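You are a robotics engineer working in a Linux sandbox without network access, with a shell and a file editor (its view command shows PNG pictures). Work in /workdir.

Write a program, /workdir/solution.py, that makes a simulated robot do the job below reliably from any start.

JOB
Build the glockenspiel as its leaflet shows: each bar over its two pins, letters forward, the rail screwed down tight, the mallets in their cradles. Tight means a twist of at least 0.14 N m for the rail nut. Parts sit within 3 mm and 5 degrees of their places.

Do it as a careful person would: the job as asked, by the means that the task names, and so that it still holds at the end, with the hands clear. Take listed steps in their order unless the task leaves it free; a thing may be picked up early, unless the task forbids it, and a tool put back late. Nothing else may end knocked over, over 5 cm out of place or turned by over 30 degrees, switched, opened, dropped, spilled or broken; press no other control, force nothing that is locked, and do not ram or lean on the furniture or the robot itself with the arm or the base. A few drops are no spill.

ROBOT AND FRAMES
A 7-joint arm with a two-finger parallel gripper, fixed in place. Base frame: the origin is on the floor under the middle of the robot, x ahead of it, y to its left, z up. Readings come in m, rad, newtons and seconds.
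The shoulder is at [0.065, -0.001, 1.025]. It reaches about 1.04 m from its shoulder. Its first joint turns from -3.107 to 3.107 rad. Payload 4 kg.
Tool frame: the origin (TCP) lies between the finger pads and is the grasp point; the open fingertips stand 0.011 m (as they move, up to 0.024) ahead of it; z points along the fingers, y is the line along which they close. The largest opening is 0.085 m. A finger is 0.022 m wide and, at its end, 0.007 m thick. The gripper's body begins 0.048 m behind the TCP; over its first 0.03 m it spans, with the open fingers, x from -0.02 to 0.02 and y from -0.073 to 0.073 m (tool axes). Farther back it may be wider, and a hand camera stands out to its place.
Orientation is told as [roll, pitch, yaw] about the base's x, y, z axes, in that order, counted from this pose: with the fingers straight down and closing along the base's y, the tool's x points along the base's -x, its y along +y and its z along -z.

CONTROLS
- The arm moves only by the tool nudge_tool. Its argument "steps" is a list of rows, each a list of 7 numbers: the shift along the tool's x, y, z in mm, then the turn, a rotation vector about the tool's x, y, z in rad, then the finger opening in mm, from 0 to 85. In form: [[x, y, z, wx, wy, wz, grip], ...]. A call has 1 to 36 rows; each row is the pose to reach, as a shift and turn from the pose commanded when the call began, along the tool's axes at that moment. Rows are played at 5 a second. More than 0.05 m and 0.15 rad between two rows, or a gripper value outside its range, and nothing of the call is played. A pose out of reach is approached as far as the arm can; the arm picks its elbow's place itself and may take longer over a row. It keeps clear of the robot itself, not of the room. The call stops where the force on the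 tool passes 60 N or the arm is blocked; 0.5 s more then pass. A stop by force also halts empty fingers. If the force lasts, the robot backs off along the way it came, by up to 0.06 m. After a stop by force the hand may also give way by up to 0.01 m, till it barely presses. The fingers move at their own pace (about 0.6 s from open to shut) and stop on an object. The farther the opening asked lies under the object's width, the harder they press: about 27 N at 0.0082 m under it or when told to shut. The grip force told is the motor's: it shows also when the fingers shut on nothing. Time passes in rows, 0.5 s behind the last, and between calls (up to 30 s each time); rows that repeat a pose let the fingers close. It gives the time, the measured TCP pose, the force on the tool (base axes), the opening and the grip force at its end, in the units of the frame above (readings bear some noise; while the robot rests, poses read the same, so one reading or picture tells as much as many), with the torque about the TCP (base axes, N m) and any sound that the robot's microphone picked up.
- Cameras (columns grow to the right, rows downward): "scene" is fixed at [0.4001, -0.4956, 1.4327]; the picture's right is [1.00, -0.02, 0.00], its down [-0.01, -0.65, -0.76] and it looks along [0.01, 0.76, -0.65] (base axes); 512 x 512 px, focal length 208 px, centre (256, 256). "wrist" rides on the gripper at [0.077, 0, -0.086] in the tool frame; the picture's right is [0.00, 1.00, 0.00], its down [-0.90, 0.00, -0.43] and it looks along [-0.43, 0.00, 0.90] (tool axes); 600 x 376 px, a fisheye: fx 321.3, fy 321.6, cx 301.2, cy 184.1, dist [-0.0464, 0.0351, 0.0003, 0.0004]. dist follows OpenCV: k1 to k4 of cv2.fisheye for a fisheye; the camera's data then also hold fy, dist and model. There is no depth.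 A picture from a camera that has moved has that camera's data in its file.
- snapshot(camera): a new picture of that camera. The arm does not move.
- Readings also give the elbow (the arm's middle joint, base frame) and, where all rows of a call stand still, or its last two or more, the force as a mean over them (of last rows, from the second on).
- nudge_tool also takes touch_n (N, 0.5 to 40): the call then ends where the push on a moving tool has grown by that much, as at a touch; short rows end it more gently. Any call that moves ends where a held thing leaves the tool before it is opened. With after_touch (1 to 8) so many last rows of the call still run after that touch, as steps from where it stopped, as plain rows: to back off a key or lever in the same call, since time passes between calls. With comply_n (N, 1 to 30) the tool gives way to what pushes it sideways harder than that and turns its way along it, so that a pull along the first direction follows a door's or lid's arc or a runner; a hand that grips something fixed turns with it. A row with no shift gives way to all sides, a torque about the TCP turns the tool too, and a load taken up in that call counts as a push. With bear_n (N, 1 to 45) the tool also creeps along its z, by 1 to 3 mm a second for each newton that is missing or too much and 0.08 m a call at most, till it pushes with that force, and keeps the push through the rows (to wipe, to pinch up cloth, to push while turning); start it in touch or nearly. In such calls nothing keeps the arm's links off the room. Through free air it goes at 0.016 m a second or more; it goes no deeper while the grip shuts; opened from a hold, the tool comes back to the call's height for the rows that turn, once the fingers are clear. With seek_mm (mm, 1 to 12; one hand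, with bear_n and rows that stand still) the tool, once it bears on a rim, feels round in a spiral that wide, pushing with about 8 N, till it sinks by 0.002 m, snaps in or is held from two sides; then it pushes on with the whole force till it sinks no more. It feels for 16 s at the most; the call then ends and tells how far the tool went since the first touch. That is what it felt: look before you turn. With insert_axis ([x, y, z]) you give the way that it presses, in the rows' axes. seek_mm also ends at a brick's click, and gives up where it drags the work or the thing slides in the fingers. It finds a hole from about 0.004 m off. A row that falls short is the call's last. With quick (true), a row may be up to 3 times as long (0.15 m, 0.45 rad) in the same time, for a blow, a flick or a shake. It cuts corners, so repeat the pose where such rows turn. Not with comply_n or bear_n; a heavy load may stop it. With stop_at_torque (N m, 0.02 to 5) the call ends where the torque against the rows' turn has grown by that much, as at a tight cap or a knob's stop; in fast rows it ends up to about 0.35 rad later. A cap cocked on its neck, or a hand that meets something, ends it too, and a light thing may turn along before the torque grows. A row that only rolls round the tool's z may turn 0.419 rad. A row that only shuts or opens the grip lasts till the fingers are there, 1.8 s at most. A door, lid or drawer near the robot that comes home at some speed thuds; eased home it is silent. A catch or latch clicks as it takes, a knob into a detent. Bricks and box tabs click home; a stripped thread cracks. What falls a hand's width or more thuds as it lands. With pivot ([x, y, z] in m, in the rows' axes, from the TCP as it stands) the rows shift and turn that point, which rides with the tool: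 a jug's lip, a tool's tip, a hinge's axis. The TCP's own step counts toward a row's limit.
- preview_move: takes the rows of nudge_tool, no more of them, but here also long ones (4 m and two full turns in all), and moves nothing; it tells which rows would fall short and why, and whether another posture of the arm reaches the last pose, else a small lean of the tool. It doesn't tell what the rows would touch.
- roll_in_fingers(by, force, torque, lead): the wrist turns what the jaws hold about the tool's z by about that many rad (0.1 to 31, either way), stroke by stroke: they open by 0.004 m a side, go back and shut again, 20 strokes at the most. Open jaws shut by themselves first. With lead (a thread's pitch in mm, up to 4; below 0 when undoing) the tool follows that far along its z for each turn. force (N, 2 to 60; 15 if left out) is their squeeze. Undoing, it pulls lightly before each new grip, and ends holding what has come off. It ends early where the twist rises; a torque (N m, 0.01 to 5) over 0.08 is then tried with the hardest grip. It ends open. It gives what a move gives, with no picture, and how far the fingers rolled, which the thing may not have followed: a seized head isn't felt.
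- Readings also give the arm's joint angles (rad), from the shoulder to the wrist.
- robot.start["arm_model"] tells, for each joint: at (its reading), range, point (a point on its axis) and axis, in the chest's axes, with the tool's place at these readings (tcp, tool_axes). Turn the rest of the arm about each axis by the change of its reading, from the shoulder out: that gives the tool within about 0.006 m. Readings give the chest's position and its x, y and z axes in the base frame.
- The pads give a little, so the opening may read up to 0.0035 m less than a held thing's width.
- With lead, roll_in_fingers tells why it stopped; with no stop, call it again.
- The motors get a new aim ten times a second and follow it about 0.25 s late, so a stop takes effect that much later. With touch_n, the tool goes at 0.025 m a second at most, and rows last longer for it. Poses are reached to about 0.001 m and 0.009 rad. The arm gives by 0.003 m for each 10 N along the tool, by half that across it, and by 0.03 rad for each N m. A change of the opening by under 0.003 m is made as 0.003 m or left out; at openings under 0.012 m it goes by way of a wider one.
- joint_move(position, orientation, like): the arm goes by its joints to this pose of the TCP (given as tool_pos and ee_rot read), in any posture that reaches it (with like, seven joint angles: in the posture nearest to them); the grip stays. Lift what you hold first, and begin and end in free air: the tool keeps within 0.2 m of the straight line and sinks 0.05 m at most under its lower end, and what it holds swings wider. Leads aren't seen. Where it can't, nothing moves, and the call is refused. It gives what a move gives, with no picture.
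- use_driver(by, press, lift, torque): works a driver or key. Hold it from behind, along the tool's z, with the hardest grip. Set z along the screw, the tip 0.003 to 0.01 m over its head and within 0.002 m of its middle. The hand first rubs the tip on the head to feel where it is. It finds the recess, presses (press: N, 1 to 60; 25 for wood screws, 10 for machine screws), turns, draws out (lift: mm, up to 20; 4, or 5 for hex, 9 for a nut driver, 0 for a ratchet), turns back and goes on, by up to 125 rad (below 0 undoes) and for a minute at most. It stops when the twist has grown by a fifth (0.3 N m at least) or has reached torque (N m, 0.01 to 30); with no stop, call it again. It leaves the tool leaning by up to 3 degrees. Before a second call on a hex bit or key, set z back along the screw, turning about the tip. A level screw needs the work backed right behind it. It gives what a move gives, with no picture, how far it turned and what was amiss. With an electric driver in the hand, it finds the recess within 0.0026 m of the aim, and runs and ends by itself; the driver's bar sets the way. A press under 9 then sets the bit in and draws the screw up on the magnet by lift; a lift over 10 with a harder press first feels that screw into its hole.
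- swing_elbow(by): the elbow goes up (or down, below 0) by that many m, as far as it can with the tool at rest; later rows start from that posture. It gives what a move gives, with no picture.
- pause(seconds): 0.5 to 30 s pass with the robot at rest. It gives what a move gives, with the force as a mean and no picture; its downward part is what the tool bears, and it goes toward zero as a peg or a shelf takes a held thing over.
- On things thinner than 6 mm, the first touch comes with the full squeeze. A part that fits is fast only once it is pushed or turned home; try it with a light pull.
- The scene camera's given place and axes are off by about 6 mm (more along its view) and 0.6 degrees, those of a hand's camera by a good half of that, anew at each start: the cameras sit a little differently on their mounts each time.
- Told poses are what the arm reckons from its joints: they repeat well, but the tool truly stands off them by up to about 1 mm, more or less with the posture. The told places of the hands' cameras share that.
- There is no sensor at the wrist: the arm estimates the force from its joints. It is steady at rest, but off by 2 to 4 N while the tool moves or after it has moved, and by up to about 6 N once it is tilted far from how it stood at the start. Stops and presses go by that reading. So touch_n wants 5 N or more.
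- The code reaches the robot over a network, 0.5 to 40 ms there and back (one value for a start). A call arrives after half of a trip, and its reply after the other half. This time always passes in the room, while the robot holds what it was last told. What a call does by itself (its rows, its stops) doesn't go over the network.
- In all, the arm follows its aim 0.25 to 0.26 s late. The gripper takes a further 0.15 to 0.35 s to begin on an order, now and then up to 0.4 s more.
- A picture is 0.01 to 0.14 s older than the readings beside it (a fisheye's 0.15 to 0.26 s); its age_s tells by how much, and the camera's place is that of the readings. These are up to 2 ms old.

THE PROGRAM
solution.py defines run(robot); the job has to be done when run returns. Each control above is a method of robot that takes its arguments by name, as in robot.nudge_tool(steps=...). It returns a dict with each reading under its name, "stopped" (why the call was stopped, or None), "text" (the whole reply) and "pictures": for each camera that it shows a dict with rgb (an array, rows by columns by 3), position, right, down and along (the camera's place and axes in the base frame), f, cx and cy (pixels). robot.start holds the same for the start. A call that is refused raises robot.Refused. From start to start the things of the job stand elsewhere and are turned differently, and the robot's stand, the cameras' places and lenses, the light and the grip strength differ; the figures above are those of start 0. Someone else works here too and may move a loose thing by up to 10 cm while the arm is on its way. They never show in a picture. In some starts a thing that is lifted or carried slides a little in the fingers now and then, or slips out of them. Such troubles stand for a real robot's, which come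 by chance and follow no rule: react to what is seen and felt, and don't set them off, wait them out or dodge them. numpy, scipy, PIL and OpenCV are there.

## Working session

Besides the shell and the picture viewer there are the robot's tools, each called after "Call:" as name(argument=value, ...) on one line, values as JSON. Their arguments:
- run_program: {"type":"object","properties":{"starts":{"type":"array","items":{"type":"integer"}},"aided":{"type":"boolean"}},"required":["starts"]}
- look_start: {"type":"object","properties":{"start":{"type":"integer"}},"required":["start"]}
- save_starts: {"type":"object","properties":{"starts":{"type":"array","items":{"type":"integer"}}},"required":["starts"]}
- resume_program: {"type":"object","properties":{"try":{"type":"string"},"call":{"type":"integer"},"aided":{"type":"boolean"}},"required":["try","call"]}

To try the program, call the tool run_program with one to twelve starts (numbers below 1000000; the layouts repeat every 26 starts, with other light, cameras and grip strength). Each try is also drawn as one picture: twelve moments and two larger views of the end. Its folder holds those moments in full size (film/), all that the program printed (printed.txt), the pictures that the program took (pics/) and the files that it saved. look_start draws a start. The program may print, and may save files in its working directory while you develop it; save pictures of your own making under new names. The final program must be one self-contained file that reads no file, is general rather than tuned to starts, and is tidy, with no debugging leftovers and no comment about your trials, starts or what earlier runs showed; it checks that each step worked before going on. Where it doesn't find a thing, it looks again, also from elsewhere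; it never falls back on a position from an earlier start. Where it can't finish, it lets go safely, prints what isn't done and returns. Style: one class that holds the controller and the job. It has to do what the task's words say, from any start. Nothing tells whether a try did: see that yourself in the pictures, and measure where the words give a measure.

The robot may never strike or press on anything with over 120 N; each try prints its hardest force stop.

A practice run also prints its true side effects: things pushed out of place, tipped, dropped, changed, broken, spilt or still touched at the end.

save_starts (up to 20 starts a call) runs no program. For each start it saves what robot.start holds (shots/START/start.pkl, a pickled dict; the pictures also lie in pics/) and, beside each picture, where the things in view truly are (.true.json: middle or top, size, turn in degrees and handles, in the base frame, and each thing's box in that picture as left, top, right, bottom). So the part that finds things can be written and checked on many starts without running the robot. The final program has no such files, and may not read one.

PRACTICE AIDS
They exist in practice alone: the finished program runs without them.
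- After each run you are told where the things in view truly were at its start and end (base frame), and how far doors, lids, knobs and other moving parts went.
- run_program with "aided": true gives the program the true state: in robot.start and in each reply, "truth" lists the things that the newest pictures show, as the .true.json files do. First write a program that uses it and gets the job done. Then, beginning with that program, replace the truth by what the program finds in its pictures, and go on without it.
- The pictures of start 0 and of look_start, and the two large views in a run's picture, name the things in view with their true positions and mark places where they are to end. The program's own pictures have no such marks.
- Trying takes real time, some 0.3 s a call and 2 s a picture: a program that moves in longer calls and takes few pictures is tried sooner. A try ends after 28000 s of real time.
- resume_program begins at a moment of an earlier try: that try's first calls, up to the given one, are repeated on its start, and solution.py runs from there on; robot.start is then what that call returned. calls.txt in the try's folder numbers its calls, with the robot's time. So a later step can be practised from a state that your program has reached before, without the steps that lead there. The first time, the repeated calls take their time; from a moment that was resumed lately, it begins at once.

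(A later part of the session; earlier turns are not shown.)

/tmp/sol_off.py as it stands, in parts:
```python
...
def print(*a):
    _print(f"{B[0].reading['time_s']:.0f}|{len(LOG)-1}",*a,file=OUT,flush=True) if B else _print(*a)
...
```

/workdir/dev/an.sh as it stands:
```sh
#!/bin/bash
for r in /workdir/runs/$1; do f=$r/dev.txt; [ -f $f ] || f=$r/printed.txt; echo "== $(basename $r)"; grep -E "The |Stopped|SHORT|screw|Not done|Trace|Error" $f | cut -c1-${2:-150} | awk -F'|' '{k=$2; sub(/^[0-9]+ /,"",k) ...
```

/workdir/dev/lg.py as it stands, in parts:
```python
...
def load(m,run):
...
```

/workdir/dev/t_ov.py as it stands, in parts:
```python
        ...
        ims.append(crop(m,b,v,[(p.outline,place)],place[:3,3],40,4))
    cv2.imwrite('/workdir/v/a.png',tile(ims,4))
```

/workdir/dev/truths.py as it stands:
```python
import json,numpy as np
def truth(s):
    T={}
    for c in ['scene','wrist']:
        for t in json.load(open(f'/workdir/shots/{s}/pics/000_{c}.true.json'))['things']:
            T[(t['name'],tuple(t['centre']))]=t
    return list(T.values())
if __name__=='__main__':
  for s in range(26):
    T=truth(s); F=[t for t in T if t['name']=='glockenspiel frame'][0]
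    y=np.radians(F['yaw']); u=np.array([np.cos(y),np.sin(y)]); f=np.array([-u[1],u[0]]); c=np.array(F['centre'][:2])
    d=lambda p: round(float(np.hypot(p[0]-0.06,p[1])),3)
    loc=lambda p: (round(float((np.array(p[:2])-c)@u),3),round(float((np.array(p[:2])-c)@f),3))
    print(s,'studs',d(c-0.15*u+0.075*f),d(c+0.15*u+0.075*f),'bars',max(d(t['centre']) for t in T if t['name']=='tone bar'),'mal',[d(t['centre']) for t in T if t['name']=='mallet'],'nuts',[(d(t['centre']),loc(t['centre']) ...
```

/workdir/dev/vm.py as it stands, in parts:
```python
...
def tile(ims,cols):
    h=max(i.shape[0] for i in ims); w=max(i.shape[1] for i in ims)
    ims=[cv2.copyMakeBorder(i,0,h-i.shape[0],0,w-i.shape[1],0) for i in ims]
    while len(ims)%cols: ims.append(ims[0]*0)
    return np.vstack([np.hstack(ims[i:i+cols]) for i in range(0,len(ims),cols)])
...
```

Call:
run_program(starts=[4,0,25,24,19,6], aided=true)

```text
start 4: the program ran to its end; ended at 1212 s after 771 calls; force stops 0; side effects: none; picture: runs/032_start4/film.png
truly, at the start (base frame, m): glockenspiel frame middle [0.538, 0.326, 0.756], turned -40.0 degrees; tone bar middle [0.273, 0.468, 0.742], turned -46.0 degrees; tone bar middle [0.728, -0.032, 0.742], turned -47.0 degrees; tone bar middle [0.621, 0.082, 0.742], turned -47.0 degrees; tone bar middle [0.201, 0.543, 0.742], turned -46.0 degrees; tone bar middle [0.657, 0.044, 0.742], turned -47.0 degrees; tone bar middle [0.309, 0.431, 0.742], turned -46.0 degrees; tone bar middle [0.692, 0.006, 0.742], turned -47.0 degrees; tone bar middle [0.237, 0.506, 0.742], turned -46.0 degrees; keeper rail middle [0.388, 0.218, 0.729], turned -41.0 degrees; mallet middle [0.388, 0.609, 0.744], turned -46.0 degrees; mallet middle [0.809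, 0.145, 0.744], turned -47.0 degrees; rail nut middle [0.311, 0.589, 0.736], turned 26.0 degrees; rail nut middle [0.533, 0.079, 0.731], turned -136.0 degrees; parts rest middle [0.298, 0.528, 0.738], turned -46.0 degrees; c six piano key middle [0.051, 0.711, 0.794], turned to -0.0 degrees (shut 0.0, open 3.0)
truly, at the end (base frame, m): glockenspiel frame middle [0.537, 0.326, 0.756], turned -41.0 degrees; tone bar middle [0.471, 0.417, 0.759], turned -41.0 degrees; tone bar middle [0.496, 0.398, 0.759], turned -41.0 degrees; tone bar middle [0.521, 0.38, 0.759], turned -40.0 degrees; tone bar middle [0.545, 0.36, 0.759], turned -40.0 degrees; tone bar middle [0.57, 0.342, 0.759], turned -40.0 degrees; tone bar middle [0.595, 0.324, 0.759], turned -41.0 degrees; tone bar middle [0.62, 0.305, 0.759], turned -40.0 degrees; tone bar middle [0.644, 0.285, 0.759], turned -40.0 degrees; keeper rail middle [0.581, 0.377, 0.772], turned -41.0 degrees; mallet middle [0.48, 0.254, 0.751], turned -41.0 degrees; mallet middle [0.497, 0.273, 0.751], turned -41.0 degrees; rail nut middle [0.469, 0.472, 0.782], turned -23.0 degrees; rail nut middle [0.691, 0.283, 0.782], turned -139.0 degrees; parts rest middle [0.719, 0.066, 0.738], turned -47.0 degrees; parts rest middle [0.298, 0.528, 0.738], turned -46.0 degrees
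truly, parts that move: c six piano key turns from 0 (shut) to 3 (open) degrees: -0 at the start, -0 to -0 on the way, -0 at the end; a sharp five piano key turns from 0 (shut) to 3 (open) degrees: -0 at the start, -0 to -0 on the way, -0 at the end; b five piano key turns from 0 (shut) to 3 (open) degrees: -0 at the start, -0 to -0 on the way, -0 at the end
left []

start 0: the program ran to its end; ended at 727 s after 460 calls; force stops 0; side effects: none; picture: runs/032_start0/film.png
truly, at the start (base frame, m): glockenspiel frame middle [0.569, 0.305, 0.756], turned -45.0 degrees; tone bar middle [0.301, 0.427, 0.742], turned -46.0 degrees; tone bar middle [0.763, -0.037, 0.742], turned -41.0 degrees; tone bar middle [0.645, 0.065, 0.742], turned -41.0 degrees; tone bar middle [0.229, 0.502, 0.742], turned -46.0 degrees; tone bar middle [0.684, 0.031, 0.742], turned -41.0 degrees; tone bar middle [0.337, 0.389, 0.742], turned -46.0 degrees; tone bar middle [0.724, -0.003, 0.742], turned -41.0 degrees; tone bar middle [0.265, 0.465, 0.742], turned -46.0 degrees; keeper rail middle [0.43, 0.184, 0.729], turned -48.0 degrees; mallet middle [0.416, 0.568, 0.744], turned -46.0 degrees; mallet middle [0.825, 0.148, 0.744], turned -41.0 degrees; rail nut middle [0.323, 0.537, 0.736], turned -44.0 degrees; c six piano key middle [0.086, 0.676, 0.794], turned to -0.0 degrees (shut 0.0, open 3.0); b five piano key middle [0.064, 0.684, 0.794], turned to -0.0 degrees (shut 0.0, open 3.0); a five piano key middle [0.047, 0.702, 0.794], turned to -0.0 degrees (shut 0.0, open 3.0)
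truly, at the end (base frame, m): glockenspiel frame middle [0.568, 0.304, 0.756], turned -45.0 degrees; tone bar middle [0.511, 0.399, 0.759], turned -45.0 degrees; tone bar middle [0.535, 0.38, 0.759], turned -46.0 degrees; tone bar middle [0.558, 0.359, 0.759], turned -45.0 degrees; tone bar middle [0.581, 0.338, 0.759], turned -45.0 degrees; tone bar middle [0.603, 0.318, 0.759], turned -45.0 degrees; tone bar middle [0.627, 0.297, 0.759], turned -45.0 degrees; tone bar middle [0.65, 0.275, 0.759], turned -45.0 degrees; tone bar middle [0.672, 0.255, 0.759], turned -45.0 degrees; keeper rail middle [0.617, 0.351, 0.772], turned -45.0 degrees; mallet middle [0.416, 0.568, 0.744], turned -46.0 degrees; mallet middle [0.825, 0.148, 0.744], turned -41.0 degrees; rail nut middle [0.513, 0.456, 0.782], turned -145.0 degrees; parts rest middle [0.327, 0.487, 0.738], turned -46.0 degrees
truly, parts that move: c six piano key turns from 0 (shut) to 3 (open) degrees: -0 at the start, -0 to -0 on the way, -0 at the end; b five piano key turns from 0 (shut) to 3 (open) degrees: -0 at the start, -0 to -0 on the way, -0 at the end; a five piano key turns from 0 (shut) to 3 (open) degrees: -0 at the start, -0 to -0 on the way, -0 at the end; a sharp five piano key turns from 0 (shut) to 3 (open) degrees: -0 at the start, -0 to -0 on the way, -0 at the end
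left ['right nut', 'rear mallet', 'front mallet']

start 25: the program ran to its end; ended at 1357 s after 807 calls; force stops 0; side effects: none; picture: runs/032_start25/film.png
truly, at the start (base frame, m): glockenspiel frame middle [0.561, 0.363, 0.756], turned -47.0 degrees; tone bar middle [0.281, 0.48, 0.742], turned -48.0 degrees; tone bar middle [0.79, 0.035, 0.742], turned -34.0 degrees; tone bar middle [0.661, 0.122, 0.742], turned -34.0 degrees; tone bar middle [0.211, 0.558, 0.742], turned -48.0 degrees; tone bar middle [0.704, 0.093, 0.742], turned -34.0 degrees; tone bar middle [0.316, 0.442, 0.742], turned -48.0 degrees; tone bar middle [0.747, 0.064, 0.742], turned -34.0 degrees; tone bar middle [0.246, 0.519, 0.742], turned -48.0 degrees; keeper rail middle [0.433, 0.268, 0.729], turned -38.0 degrees; mallet middle [0.4, 0.618, 0.744], turned -48.0 degrees; mallet middle [0.829, 0.227, 0.744], turned -34.0 degrees; rail nut middle [0.312, 0.615, 0.736], turned 21.0 degrees; rail nut middle [0.89, 0.294, 0.731], turned 89.0 degrees; parts rest middle [0.308, 0.54, 0.738], turned -48.0 degrees
truly, at the end (base frame, m): glockenspiel frame middle [0.56, 0.363, 0.756], turned -47.0 degrees; tone bar middle [0.505, 0.46, 0.759], turned -46.0 degrees; tone bar middle [0.528, 0.439, 0.759], turned -47.0 degrees; tone bar middle [0.552, 0.418, 0.759], turned -47.0 degrees; tone bar middle [0.574, 0.396, 0.759], turned -46.0 degrees; tone bar middle [0.595, 0.374, 0.759], turned 133.0 degrees; tone bar middle [0.619, 0.354, 0.759], turned -47.0 degrees; tone bar middle [0.641, 0.333, 0.759], turned -46.0 degrees; tone bar middle [0.663, 0.31, 0.759], turned -47.0 degrees; keeper rail middle [0.609, 0.409, 0.772], turned 133.0 degrees;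 mallet middle [0.499, 0.296, 0.751], turned -47.0 degrees; mallet middle [0.516, 0.316, 0.751], turned -47.0 degrees; rail nut middle [0.509, 0.515, 0.782], turned -15.0 degrees; rail nut middle [0.71, 0.303, 0.782], turned 18.0 degrees; parts rest middle [0.309, 0.54, 0.738], turned -48.0 degrees; parts rest middle [0.759, 0.129, 0.738], turned -34.0 degrees
truly, parts that move: c six piano key turns from 0 (shut) to 3 (open) degrees: -0 at the start, -0 to -0 on the way, -0 at the end; a sharp five piano key turns from 0 (shut) to 3 (open) degrees: -0 at the start, -0 to -0 on the way, -0 at the end; b five piano key turns from 0 (shut) to 3 (open) degrees: -0 at the start, -0 to -0 on the way, -0 at the end
left []

start 24: the program ran to its end; ended at 1100 s after 693 calls; force stops 0; side effects: none; picture: runs/032_start24/film.png
truly, at the start (base frame, m): glockenspiel frame middle [0.591, 0.456, 0.756], turned -48.0 degrees; tone bar middle [0.291, 0.537, 0.742], turned -44.0 degrees; tone bar middle [0.803, 0.112, 0.742], turned -44.0 degrees; tone bar middle [0.69, 0.22, 0.742], turned -44.0 degrees; tone bar middle [0.216, 0.61, 0.742], turned -44.0 degrees; tone bar middle [0.727, 0.184, 0.742], turned -44.0 degrees; tone bar middle [0.329, 0.501, 0.742], turned -44.0 degrees; tone bar middle [0.765, 0.148, 0.742], turned -44.0 degrees; tone bar middle [0.254, 0.573, 0.742], turned -44.0 degrees; keeper rail middle [0.472, 0.305, 0.729], turned -51.0 degrees; mallet middle [0.4, 0.683, 0.744], turned -44.0 degrees; mallet middle [0.874, 0.294, 0.744], turned -44.0 degrees; rail nut middle [0.449, 0.368, 0.731], turned -1.0 degrees; rail nut middle [0.591, 0.139, 0.731], turned 59.0 degrees
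truly, at the end (base frame, m): glockenspiel frame middle [0.584, 0.451, 0.756], turned -50.0 degrees; tone bar middle [0.534, 0.55, 0.759], turned -49.0 degrees; tone bar middle [0.556, 0.528, 0.759], turned -50.0 degrees; tone bar middle [0.577, 0.506, 0.759], turned -49.0 degrees; tone bar middle [0.598, 0.483, 0.759], turned -50.0 degrees; tone bar middle [0.62, 0.462, 0.759], turned -50.0 degrees; tone bar middle [0.642, 0.439, 0.759], turned -50.0 degrees; tone bar middle [0.663, 0.417, 0.759], turned -50.0 degrees; tone bar middle [0.683, 0.393, 0.759], turned -50.0 degrees; keeper rail middle [0.636, 0.495, 0.772], turned 130.0 degrees; mallet middle [0.517, 0.389, 0.751], turned -50.0 degrees; mallet middle [0.537, 0.406, 0.751], turned -50.0 degrees; rail nut middle [0.542, 0.606, 0.782], turned -19.0 degrees; rail nut middle [0.73, 0.383, 0.782], turned 35.0 degrees; parts rest middle [0.314, 0.599, 0.738], turned -44.0 degrees; glockenspiel leaflet middle [0.73, 0.639, 0.858], turned -45.0 degrees
truly, parts that move: c six piano key turns from 0 (shut) to 3 (open) degrees: -0 at the start, -0 to -0 on the way, -0 at the end; a sharp five piano key turns from 0 (shut) to 3 (open) degrees: -0 at the start, -0 to -0 on the way, -0 at the end; b five piano key turns from 0 (shut) to 3 (open) degrees: -0 at the start, -0 to -0 on the way, -0 at the end; g sharp five piano key turns from 0 (shut) to 3 (open) degrees: -0 at the start, -0 to -0 on the way, -0 at the end
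left []

start 19: the program ran to its end; ended at 451 s after 267 calls; force stops 0; side effects: none; picture: runs/032_start19/film.png
truly, at the start (base frame, m): glockenspiel frame middle [0.559, 0.28, 0.756], turned -45.0 degrees; tone bar middle [0.29, 0.402, 0.742], turned -41.0 degrees; tone bar middle [0.731, -0.059, 0.742], turned -45.0 degrees; tone bar middle [0.62, 0.05, 0.742], turned -45.0 degrees; tone bar middle [0.211, 0.469, 0.742], turned -41.0 degrees; tone bar middle [0.657, 0.014, 0.742], turned -45.0 degrees; tone bar middle [0.329, 0.368, 0.742], turned -41.0 degrees; tone bar middle [0.694, -0.023, 0.742], turned -45.0 degrees; tone bar middle [0.25, 0.436, 0.742], turned -41.0 degrees; keeper rail middle [0.421, 0.079, 0.729], turned 136.0 degrees; mallet middle [0.391, 0.553, 0.744], turned -41.0 degrees; mallet middle [0.805, 0.121, 0.744], turned -45.0 degrees; rail nut middle [0.396, 0.148, 0.731], turned -91.0 degrees; rail nut middle [0.873, 0.211, 0.731], turned -42.0 degrees; parts rest middle [0.309, 0.464, 0.738], turned -41.0 degrees; glockenspiel leaflet middle [0.744, 0.421, 0.858], turned -43.0 degrees
truly, at the end (base frame, m): glockenspiel frame middle [0.56, 0.279, 0.756], turned -45.0 degrees; tone bar middle [0.502, 0.374, 0.759], turned -45.0 degrees; tone bar middle [0.525, 0.355, 0.759], turned -45.0 degrees; tone bar middle [0.55, 0.334, 0.759], turned -45.0 degrees; tone bar middle [0.572, 0.313, 0.759], turned -45.0 degrees; tone bar middle [0.595, 0.292, 0.759], turned -45.0 degrees; tone bar middle [0.618, 0.272, 0.759], turned -45.0 degrees; tone bar middle [0.63, -0.01, 0.741], turned 104.0 degrees; tone bar middle [0.25, 0.436, 0.742], turned -41.0 degrees; keeper rail middle [0.421, 0.079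, 0.729], turned 136.0 degrees; mallet middle [0.391, 0.553, 0.744], turned -41.0 degrees; mallet middle [0.805, 0.121, 0.744], turned -45.0 degrees; rail nut middle [0.396, 0.148, 0.731], turned -91.0 degrees; rail nut middle [0.873, 0.211, 0.731], turned -42.0 degrees; parts rest middle [0.717, 0.038, 0.738], turned -45.0 degrees; patch lead middle [0.792, -0.214, 0.728]
truly, parts that move: a sharp five piano key turns from 0 (shut) to 3 (open) degrees: -0 at the start, -0 to -0 on the way, -0 at the end; b five piano key turns from 0 (shut) to 3 (open) degrees: -0 at the start, -0 to -0 on the way, -0 at the end; c six piano key turns from 0 (shut) to 3 (open) degrees: -0 at the start, -0 to -0 on the way, -0 at the end; a five piano key turns from 0 (shut) to 3 (open) degrees: -0 at the start, -0 to -0 on the way, -0 at the end
left ['purple bar', 'pink bar', 'rail', 'left nut', 'right nut', 'rear mallet', 'front mallet']

start 6: the program ran to its end; ended at 418 s after 272 calls; force stops 0; side effects: none; picture: runs/032_start6/film.png
truly, at the start (base frame, m): glockenspiel frame middle [0.538, 0.343, 0.756], turned -47.0 degrees; tone bar middle [0.26, 0.459, 0.742], turned -46.0 degrees; tone bar middle [0.759, -0.005, 0.742], turned -39.0 degrees; tone bar middle [0.638, 0.092, 0.742], turned -39.0 degrees; tone bar middle [0.187, 0.534, 0.742], turned -46.0 degrees; tone bar middle [0.678, 0.06, 0.742], turned -39.0 degrees; tone bar middle [0.296, 0.422, 0.742], turned -46.0 degrees; tone bar middle [0.719, 0.027, 0.742], turned -39.0 degrees; tone bar middle [0.223, 0.496, 0.742], turned -46.0 degrees; keeper rail middle [0.416, 0.204, 0.729], turned 127.0 degrees; mallet middle [0.373, 0.601, 0.744], turned -46.0 degrees;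 mallet middle [0.814, 0.182, 0.744], turned -39.0 degrees; rail nut middle [0.459, 0.649, 0.731], turned 75.0 degrees; rail nut middle [0.726, 0.188, 0.736], turned -121.0 degrees; parts rest middle [0.736, 0.09, 0.738], turned -39.0 degrees; patch lead middle [0.793, -0.143, 0.728]
truly, at the end (base frame, m): glockenspiel frame middle [0.538, 0.343, 0.756], turned -47.0 degrees; tone bar middle [0.483, 0.44, 0.759], turned -47.0 degrees; tone bar middle [0.506, 0.419, 0.759], turned -47.0 degrees; tone bar middle [0.529, 0.398, 0.759], turned -46.0 degrees; tone bar middle [0.551, 0.377, 0.759], turned -47.0 degrees; tone bar middle [0.63, 0.157, 0.727], turned -29.0 degrees; tone bar middle [0.296, 0.422, 0.742], turned -46.0 degrees; tone bar middle [0.719, 0.027, 0.742], turned -39.0 degrees; tone bar middle [0.223, 0.496, 0.742], turned -46.0 degrees; keeper rail middle [0.416, 0.204, 0.729], turned 127.0 degrees; mallet middle [0.373, 0.601, 0.744], turned -46.0 degrees; mallet middle [0.814, 0.182, 0.744], turned -39.0 degrees; rail nut middle [0.459, 0.649, 0.731], turned 75.0 degrees; rail nut middle [0.726, 0.188, 0.736], turned -121.0 degrees; parts rest middle [0.736, 0.09, 0.738], turned -39.0 degrees; glockenspiel leaflet middle [0.733, 0.502, 0.858], turned -44.0 degrees
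truly, parts that move: c six piano key turns from 0 (shut) to 3 (open) degrees: -0 at the start, -0 to -0 on the way, -0 at the end
left ['teal bar', 'blue bar', 'purple bar', 'pink bar', 'rail', 'left nut', 'right nut', 'rear mallet', 'front mallet']
```

```bash
cd /workdir/dev; ./an.sh '032*' 250
```

```text
== 032_start0
637|69    screw 2.2 7.0 0.0 0.0 0.0 0.0 0.0 0.0 0.0 0.0 0.0 0.0 0.0 0.0 0.0 0.0 0.0 0.0 0.0 0.3S 1.8S 1.8S
722|104 Stopped: the right nut is not to be seen.
727|104 Not done: right nut, rear mallet, front mallet.
== 032_start19
72|17 The red bar: the arm stopped on its way: stopped in row 6: the held thing left the tool; the commanded pose is now the measured one.
131|30 SHORT 0.0072 0.009 [ 0.56  0.91 -0.17  1.28  0.17  0.96  0.04] None 0.59
131|30 The orange bar: fell short.
232|50 The purple bar: the arm stopped on its way: stopped in row 4: the held thing left the tool; the commanded pose is now the measured one.
267|56 The purple bar: there was no room for the fingers.
390|76 The purple bar: no clear way for the hand.
448|88 Stopped: the purple bar could not be fitted.
451|88 Not done: purple bar, pink bar, rail, left nut, right nut, rear mallet, front mallet.
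== 032_start24
660|79    screw 1.5 6.7 0.0 0.0 0.0 0.0 0.0 0.0 0.0 0.0 0.0 0.0 0.0 0.0 0.0 0.0 0.0 0.0 0.0 0.0 0.0 0.0 0.0 0.0 0.0 0.0 0.0 -0.3S -0.3S -1.7S
1011|89    screw 1.5 6.7 0.0 0.0 0.0 0.0 0.0 0.0 0.0 0.0 0.0 0.0 0.0 0.0 0.0 0.0 0.0 0.0 0.0 0.0 0.0 0.0 0.0 0.0 0.0 0.0 0.0 1.7 0.0S -21.1S
1100|107 The glockenspiel is built.
== 032_start25
205|54 The teal bar: the arm stopped on its way: stopped in row 8: the held thing left the tool; the commanded pose is now the measured one.
244|60 The teal bar: there was no room for the fingers.
362|84 The rail: the fingers did not close on it.
428|93 The rail: it is not where it was.
471|101 The rail: the fingers met something on their way down.
499|106 The rail: the fingers did not close on it.
898|123    screw 2.2 7.0 0.0 0.0 0.0 0.0 0.0 0.0 0.0 0.0 0.0 0.0 0.0 0.0 0.0 0.0 0.0 0.0 0.0 0.9 0.9 0.9
950|133 The right nut: the frame is not where it was.
1264|136    screw 1.8 6.9 0.0 0.0 0.0 0.0 0.0 0.0 0.0 0.0 0.0 0.0 0.0 0.0 0.0 0.0 0.0 0.0 0.0 0.0 0.0 0.0 0.0 1.4 -0.3S 1.2
1357|154 The glockenspiel is built.
== 032_start4
368|87 The left nut: the arm stopped on its way: stopped in row 10: the held thing left the tool; the commanded pose is now the measured one.
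683|99    screw 2.2 7.0 0.0 0.0 0.0 0.0 0.0 0.0 0.0 0.0 0.0 0.0 0.0 0.0 0.0 0.0 0.0 0.0 0.0 0.0S 0.4S 1.2S
998|109    screw 2.2 7.0 0.0 0.0 0.0 0.0 0.0 0.0 0.0 0.0 0.0 0.0 0.0 0.0 0.0 0.0 0.0 0.0 0.0 0.8S 0.4S 0.4S
1041|118 The rear mallet: it does not sit in its place.
1212|156 The glockenspiel is built.
== 032_start6
208|53 The teal bar: the arm stopped on its way: stopped in row 8: the held thing left the tool; the commanded pose is now the measured one.
238|60 The teal bar: the fingers met something on their way down.
414|100 Stopped: the teal bar could not be fitted.
418|100 Not done: teal bar, blue bar, purple bar, pink bar, rail, left nut, right nut, rear mallet, front mallet.
```

```bash
cd /workdir/dev; cat > sh.sh <<'E'
#!/bin/bash
# sh.sh RUN from to [width]
awk -F'|' -v a=$2 -v b=$3 '{split($2,x," "); if (x[1]>=a && x[1]<=b) print $2}' /workdir/runs/$1/dev.txt | grep -v "   frame" | sed 's/  */ /g; s/\[ /[/g; s/0000000[0-9]*//' | cut -c1-${4:-150}
E
chmod +x sh.sh; ./sh.sh 032_start25 54 112; echo; ./sh.sh 032_start6 53 75
```

```text
54 teal bar seen [294.99 -79.98 17.5 ] [0. -0. 102.82] 1.0 tool [295.75 -78.81 70.8 ] [-179.89 0.23 103. ] 0.038
54 gripped 0.0249 20.9 [-0.65 0.49 0.6 ] [-0.17 0.29 -0.23] -0.5
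54 The teal bar: the arm stopped on its way: stopped in row 8: the held thing left the tool; the commanded pose is now the measured one.
57 teal bar examined [184.11 -45.46 2.5 ] [0. -0. 93.14] [0.04 0.87 0.85]
60 teal bar examined [184.28 -45.39 2.5 ] [0. -0. 93.14] [0.81]
60 slides [(0.3, False, [1.0, -21.0]), (1.2, True, [14.0, 16.0]), (1.2, True, [1.0, -21.0]), (1.2, True, [21.0, 1.0]), (1.2, True, [16.0, -14.0]), (1.
60 The teal bar: there was no room for the fingers.
64 teal bar examined [185.23 -62.33 2.5 ] [-0. -0. 92.94] [0.82]
65 teal bar seen [185.16 -62.58 2.5 ] [-0. -0. 92.84] 1.0 tool [187.68 -115.2 56.4 ] [-179.89 0.11 92.89] 0.038
65 gripped 0.0249 20.5 [-0.19 0.03 -0.19] [-0.11 -0.11 -0.05] 0.2
66 hold [-0.27 0.03 -2.15] [0.12 2.04 -0.07] 0.99 1
67 hold [-0.05 -0.02 -0.12] [0.03 0.07 -0.01] 1.0 1
67 sink 0.2 [-0.49 -0.04 5.69] [0.07 0.28 -0.01] 
68 sits teal bar 1 [-0.63 -0.65 1.75] [-0.06 -1.55 0.11] 1.0
69 blue bar seen [-224.46 -125.76 17.5 ] [0. -0. 88.77] 0.99 tool [-224.89 -125.93 70.9 ] [-179.89 -0.17 89.04] 0.038
69 gripped 0.0252 21.0 [0.03 0.2 -0.31] [0. 0.11 0.24] 0.2
70 hold [-0.04 0.04 0.11] [0.03 -0.28 -0.13] 0.86 1
71 hold [-0.45 -0.02 -0.28] [0.04 -0.07 -0.04] 0.97 1
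71 sink 0.4 [-0.12 -0.56 6.23] [-0.01 -0.28 -0.28] 
72 sits blue bar 1 [0.15 -0.23 0.62] [0.04 -0.72 -0.55] 0.94
73 purple bar seen [345.61 -68.11 17.5 ] [0. 0. 102.79] 0.76 tool [346.27 -68.56 71.8 ] [-179.89 -0.11 102.7 ] 0.038
73 gripped 0.0252 20.9 [0.22 0.27 -0.5 ] [-0.11 0.11 0.09] 0.4
74 hold [-0.58 0.05 0.21] [0.14 -0.78 -0.47] 0.95 1
75 hold [-0.12 0. -0.25] [0.19 0.17 0.05] 0.95 1
75 sink -0.3 [-0.15 0.14 5.45] [-0.29 -0.02 -0.16] 
76 sits purple bar 1 [1.08 -0.12 1.73] [-0.05 -0.67 -0.14] 0.94
77 pink bar seen [-328.76 -123.77 17.5 ] [-0. 0. 88.73] 0.7 tool [-329.37 -123.06 70.6 ] [-180. 0.11 88.75] 0.038
77 gripped 0.0252 20.6 [-0.52 0.01 0.5 ] [-0. 0. -0.02] -0.7
78 hold [-0.58 0.08 0.38] [-0.06 -0.61 0.09] 0.71 15
79 hold [0.06 -0.02 0.11] [0.06 -0.1 -0.04] 0.69 15
79 sink 0.3 [0.52 -0.57 6.12] [0.02 -0.07 -0.23] 
80 sits pink bar 1 [-0.2 -0.33 0.44] [0.1 -0.96 -0.42] 0.94
83 sits red bar 3 [1.02 -0.18 0.94] [-0.29 0.36 0.63] 0.83
83 sits orange bar 3 [0.2 -0.55 1.51] [2.42 -0.25 -0.23] 0.95
83 sits yellow bar 3 [0.57 -1.03 1.32] [0.8 -0.32 -0.56] 0.88
83 sits green bar 3 [0.59 -1.15 1.51] [0.63 -0.3 -0.12] 0.83
83 sits teal bar 3 [-0.74 -0.9 1.23] [0.22 -0.44 -0.07] 0.77
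83 sits blue bar 3 [0.56 -0.47 1.4 ] [-0.37 -0.4 -0.5 ] 0.87
83 sits purple bar 3 [0.3 0.51 1.18] [-0.41 -0.29 0.54] 0.8
83 sits pink bar 3 [0.15 -0.63 0.8 ] [-0.55 -0.57 -0.09] 0.89
84 rail seen [-17.36 -157.06 9. ] [0. -0. -171.35] 0.87 tool [60.51 -145.4 62.8 ] [179.89 0.17 9.09] 0.031
84 gripped 0.0 11.2 [0.37 0.82 -1.24] [0. 0.11 0.08] -0.1
84 The rail: the fingers did not close on it.
87 rail examined [-15.38 -169.44 4.26] [15.54 0.58 -172.3 ] [0.36 0.78 0.79]
88 rail seen [-15.25 -169.49 4.28] [15.54 0.57 -172.27] 0.82 tool [60.79 -154.02 57.8 ] [164.3 -0.57 7.65] 0.026
88 gripped 0.0 11.1 [0.46 1.72 -4.91] [0.35 0.02 0.07] 1.8
88 The rail: the fingers did not close on it.
92 rail examined [-14.69 -174.38 4. ] [-0. -0. -174.1] [0.6 0.9 0.81]
93 rail seen [-15.8 -170.95 4. ] [-0. -0. -175.38] 0.13 tool [63.02 -165.97 57.8 ] [179.89 0.11 5.99] 0.031
93 The rail: it is not where it was.
97 rail examined [56.34 -158.34 4. ] [-0. -0. -174.17] [0.3 0.94 0.69]
100 rail examined [56.32 -158.56 3.45] [11.33 -0.02 -174.2 ] [0.81]
101 rail seen [55.7 -158.09 3.35] [11.33 0. -174.32] 0.87 tool [133.7 -146.53 56.8 ] [168.48 0.11 5.59] 0.023
101 The rail: the fingers met something on their way down.
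105 rail examined [56.11 -158.08 5.51] [15.77 0.83 -174.01] [0.79]
106 rail seen [55.45 -157.81 5.4 ] [15.78 0.83 -173.99] 0.79 tool [133.35 -144.56 59.3 ] [164.07 -0.69 6.05] 0.031
106 gripped 0.0 11.6 [0.22 0.27 -3.52] [0.08 0.22 -0.16] 0.7
106 The rail: the fingers did not close on it.
110 rail examined [56.83 -164.59 4. ] [-0. -0. -176.13] [0.65 0.86 0.86]
111 rail seen [56.06 -164.04 4. ] [-0. -0. -176.04] 0.93 tool [134.26 -159.25 57.9 ] [179.83 -0.11 3.81] 0.031
111 gripped 0.0179 20.5 [0.42 0.53 0.27] [-0.11 -0.11 0.15] -0.2
112 hold [-0.27 0.06 -0.21] [0. 0.17 -0.1 ] 0.8 1

53 teal bar seen [302.07 -92.58 17.5 ] [0. -0. 97.73] 0.72 tool [302.09 -92.11 71.68] [-179.89 0. 97.75] 0.038
53 gripped 0.0253 21.0 [-0.5 -0.38 -0.67] [-0.11 -0. -0.01] 0.5
53 The teal bar: the arm stopped on its way: stopped in row 8: the held thing left the tool; the commanded pose is now the measured one.
56 teal bar examined [198.4 -60.32 2.5 ] [-0. -0. 107.54] [0.1 0.92 0.92]
59 teal bar examined [198.37 -60.43 2.5 ] [-0. -0. 107.6] [0.88]
60 teal bar seen [198.82 -60.88 2.5 ] [-0. 0. 107.61] 0.92 tool [198.48 -60.07 56.08] [179.89 -0.11 107.49] 0.038
60 The teal bar: the fingers met something on their way down.
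64 teal bar examined [198.95 -60.4 2.5 ] [-0. -0. 107.69] [0.89]
65 teal bar seen [198.88 -61.01 2.5 ] [-0. -0. 107.58] 0.86 tool [199.16 -60.28 56.48] [-179.77 -0.23 107.85] 0.038
65 The teal bar: the fingers met something on their way down.
69 teal bar examined [198.52 -60.87 2.5 ] [-0. -0. 107.62] [0.86]
70 teal bar seen [198.61 -61.04 2.5 ] [-0. 0. 107.66] 0.92 tool [198.2 -61.14 56.58] [179.89 -0.11 107.48] 0.038
70 The teal bar: the fingers met something on their way down.
74 teal bar examined [199.21 -60.77 2.5 ] [-0. -0. 107.52] [0.88]
75 teal bar seen [199.01 -60.7 2.5 ] [-0. 0. 107.63] 1.0 tool [199.04 -60.7 55.98] [-179.89 0.11 107.57] 0.038
75 The teal bar: the fingers met something on their way down.
```

```bash
cd /workdir/dev; cat > mv.py <<'E'
import sys; from lg import *; from vm import tile
m=mod(); sc=float(sys.argv[1]); cols=int(sys.argv[2]); ims=[]
for a in sys.argv[3:]:
    run,idx=a.split(':'); b,L=load(m,run)
    for i in map(int,idx.split(',')):
        im=L[i]['image'][...,::-1]; im=np.clip(im/max(np.percentile(im,99.5),60),0,1)
        im=cv2.resize((255*im**0.7).astype(np.uint8),None,fx=sc,fy=sc,interpolation=cv2.INTER_AREA if sc<1 else cv2.INTER_CUBIC)
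        cv2.putText(im,f"{run[-7:]} {i}",(5,15),0,0.5,(0,255,255)); ims.append(im)
cv2.imwrite('/workdir/v/a.png',tile(ims,cols))
E
python mv.py 0.65 3 032_start25:54,60,64,65,84,88 032_start6:59,60 032_start19:56
```

```text
(no output)
```

View /workdir/v/a.png

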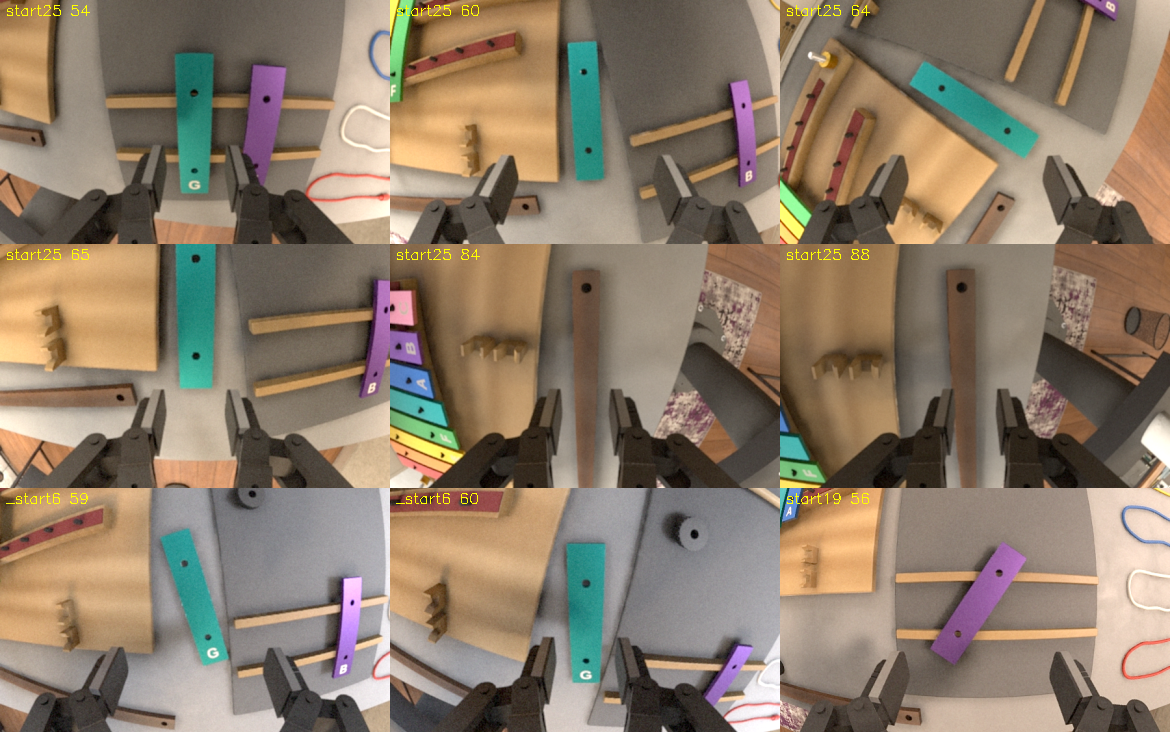

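```bash
cd /workdir/dev; ./sh.sh 032_start19 50 88 130 | head -32; echo; ./sh.sh 032_start0 70 104 | head -8; echo; ./sh.sh 032_start4 113 156 | head -40; python - <<'E'
import sys; sys.path.insert(0,'/workdir/dev')
from truths import truth
print([t for t in truth(4) if t['name']=='parts rest'])
E
```

```text
50 purple bar seen [307.72 -121.34 17.5 ] [-0. -0. 90.14] 0.9 tool [307.28 -120.34 71.59] [-179.89 -0.11 90.26] 0.038
50 gripped 0.0248 22.0 [0.08 -0.37 0.31] [-0.17 0.11 -0.12] -0.3
50 The purple bar: the arm stopped on its way: stopped in row 4: the held thing left the tool; the commanded pose is now the measu
53 purple bar examined [259.55 -117.89 17.5 ] [0. 0. 56.1] [0. 0.88 0.88]
56 purple bar examined [259.49 -118.03 17.5 ] [-0. -0. -123.97] [0.88]
56 slides [(0.2, False, [-12.0, -17.0]), (0.2, False, [17.0, -12.0]), (0.2, False, [12.0, 17.0]), (0.2, False, [-17.0, 12.0]), (1.
56 The purple bar: there was no room for the fingers.
60 purple bar examined [250.73 -132.45 17.5 ] [-0. -0. -123.72] [0.87]
60 slides [(0.2, False, [-12.0, -17.0]), (0.2, False, [17.0, -12.0]), (0.2, False, [12.0, 17.0]), (0.2, False, [-17.0, 12.0]), (1.
60 The purple bar: there was no room for the fingers.
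64 purple bar examined [241.54 -147.5 17.5 ] [-0. 0. -122.74] [0.86]
64 slides [(0.2, False, [11.0, 18.0]), (0.2, False, [-18.0, 11.0]), (1.2, True, [21.0, 4.0]), (1.2, True, [11.0, 18.0]), (1.2, Tru
64 The purple bar: there was no room for the fingers.
68 purple bar examined [250.46 -133.08 17.5 ] [-0. -0. -122.83] [0.88]
68 slides [(0.2, False, [-11.0, -18.0]), (0.2, False, [18.0, -11.0]), (0.2, False, [11.0, 18.0]), (0.2, False, [-18.0, 11.0]), (1.
68 The purple bar: there was no room for the fingers.
72 purple bar examined [261.18 -139.94 17.5 ] [0. -0. -122.77] [0.88]
72 slides [(0.2, False, [-11.0, -18.0]), (0.2, False, [18.0, -11.0]), (0.2, False, [11.0, 18.0]), (0.2, False, [-18.0, 11.0]), (1.
72 The purple bar: there was no room for the fingers.
76 purple bar examined [252.9 -156.65 16.41] [-4.91 8.12 -122.1 ] [0.86]
76 The purple bar: no clear way for the hand.
80 purple bar examined [252.92 -155.91 15.52] [-4.05 7.92 -122.13] [0.9]
80 The purple bar: no clear way for the hand.
84 purple bar examined [253.04 -156.17 16.8 ] [-4.97 8.36 -122.14] [0.84]
84 The purple bar: no clear way for the hand.
88 purple bar examined [252.59 -156.15 16.61] [-4.49 8.25 -122.16] [0.82]
88 The purple bar: no clear way for the hand.
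88 Stopped: the purple bar could not be fitted.
88 Not done: purple bar, pink bar, rail, left nut, right nut, rear mallet, front mallet.

72 sits left nut 3 [-0.45 0.04 -0.19] [1.96 2.38 0.05] 0.8
72 right nut examined [327.35 267.27 11. ] [-0. 0. 45.17] [0]
74 right nut examined [326.26 269.24 5.75] [-0. 0. 45.17] [0]
74 right nut examined [326.3 269.04 6.19] [0. -0. 45.17] [0]
84 right nut examined [325.99 265.33 13.15] [-0. 0. 45.17] [0]
84 right nut examined [326.13 266.03 11.73] [-0. 0. 45.17] [0]
94 right nut examined [328.85 261.86 20.31] [0. 0. 45.17] [0]
94 right nut examined [326.31 269.35 4.84] [-0. -0. 45.17] [0]

113 rear mallet seen [321.23 39.9 19. ] [-0. -0. -6.53] 0.96 tool [360.88 27.32 67.52] [-154.27 -0.17 -6.45] 0.02
113 gripped 0.0068 36.9 [0.36 -0.41 0.31] [0.06 0.17 -0.09] -0.2
114 hold [0.08 -0.1 0.14] [0.01 0.94 0.64] 0.93 1
115 hold [0.03 -0.26 0.47] [0. 0.18 0.09] 0.96 1
115 sink -0.2 [0.47 -0.91 0.64] [0.06 0.2 0.13] 
118 sits rear mallet 3 [-0.24 0.24 3.99] [-0. 1.38 -0.26] 0.81
118 The rear mallet: it does not sit in its place.
121 sits rear mallet 3 [0.4 -0.02 3.09] [-0. 1.27 -0.26] 0.76
124 rear mallet examined [0.41 -64.77 30.34] [-25.74 2.54 -0.56] [0.9]
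125 rear mallet seen [-0.06 -65.99 30.96] [-25.71 2.85 0.07] 0.94 tool [40.93 -64.93 78.82] [-179.89 2.41 -0.61] 0.02
125 gripped 0.0068 37.7 [0.01 -0.12 -0.18] [0.07 -0.01 0.12] 0.1
126 hold [-0.05 0.19 -0.15] [0. 0.66 0.08] 0.92 1
127 hold [0. 0.05 -0.09] [0. -0.06 -0.04] 0.97 1
127 sink 1.1 [-0. -1.23 1.77] [-0.28 0.12 -0.08] 
130 sits rear mallet 3 [-0.02 -0.06 3.08] [-0. 1.06 -0.26] 0.81
130 The rear mallet: it does not sit in its place.
134 sits rear mallet 3 [1. -0.98 -0.74] [-0. -0.32 0.09] 0.82
147 front mallet examined [-300. 119.46 19. ] [-0. -0. -5.82] [0.95]
148 front mallet seen [-300.51 119.1 19. ] [-0. -0. -5.74] 0.9 tool [-260.2 114.79 69.12] [180. 0.11 -5.85] 0.02
148 gripped 0.0068 37.5 [0. -0.02 -0.16] [-0. -0.11 0.11] 0.1
149 hold [-0.03 -0.05 0.74] [-0. 1.02 -0.12] 0.84 1
150 hold [0.04 -0.04 0.6 ] [0. 0.6 0.01] 0.88 1
150 sink 0.4 [-0.48 0.36 1.41] [0. 0.01 -0.24] 
153 sits front mallet 3 [-0.73 0.59 0.55] [-0. 0.39 -0.19] 0.69
156 sits rear mallet 3 [0.38 -0.45 1.85] [-0. 0.66 -0.02] 0.89
156 sits front mallet 3 [-0.38 0.54 0.34] [-0. 0.57 -0.22] 0.7
156 The glockenspiel is built.
[{'name': 'parts rest', 'centre': [0.298, 0.528, 0.738], 'size': [0.2, 0.3, 0.026], 'yaw': -46.0, 'tilt': 0, 'foot_top_z': [0.725, 0.751], 'box': [268, 14, 505, 274]}]
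```

```bash
cd /workdir/dev; python mv.py 0.65 3 032_start0:73,74,75 032_start4:116,117,118
```

```text
(no output)
```

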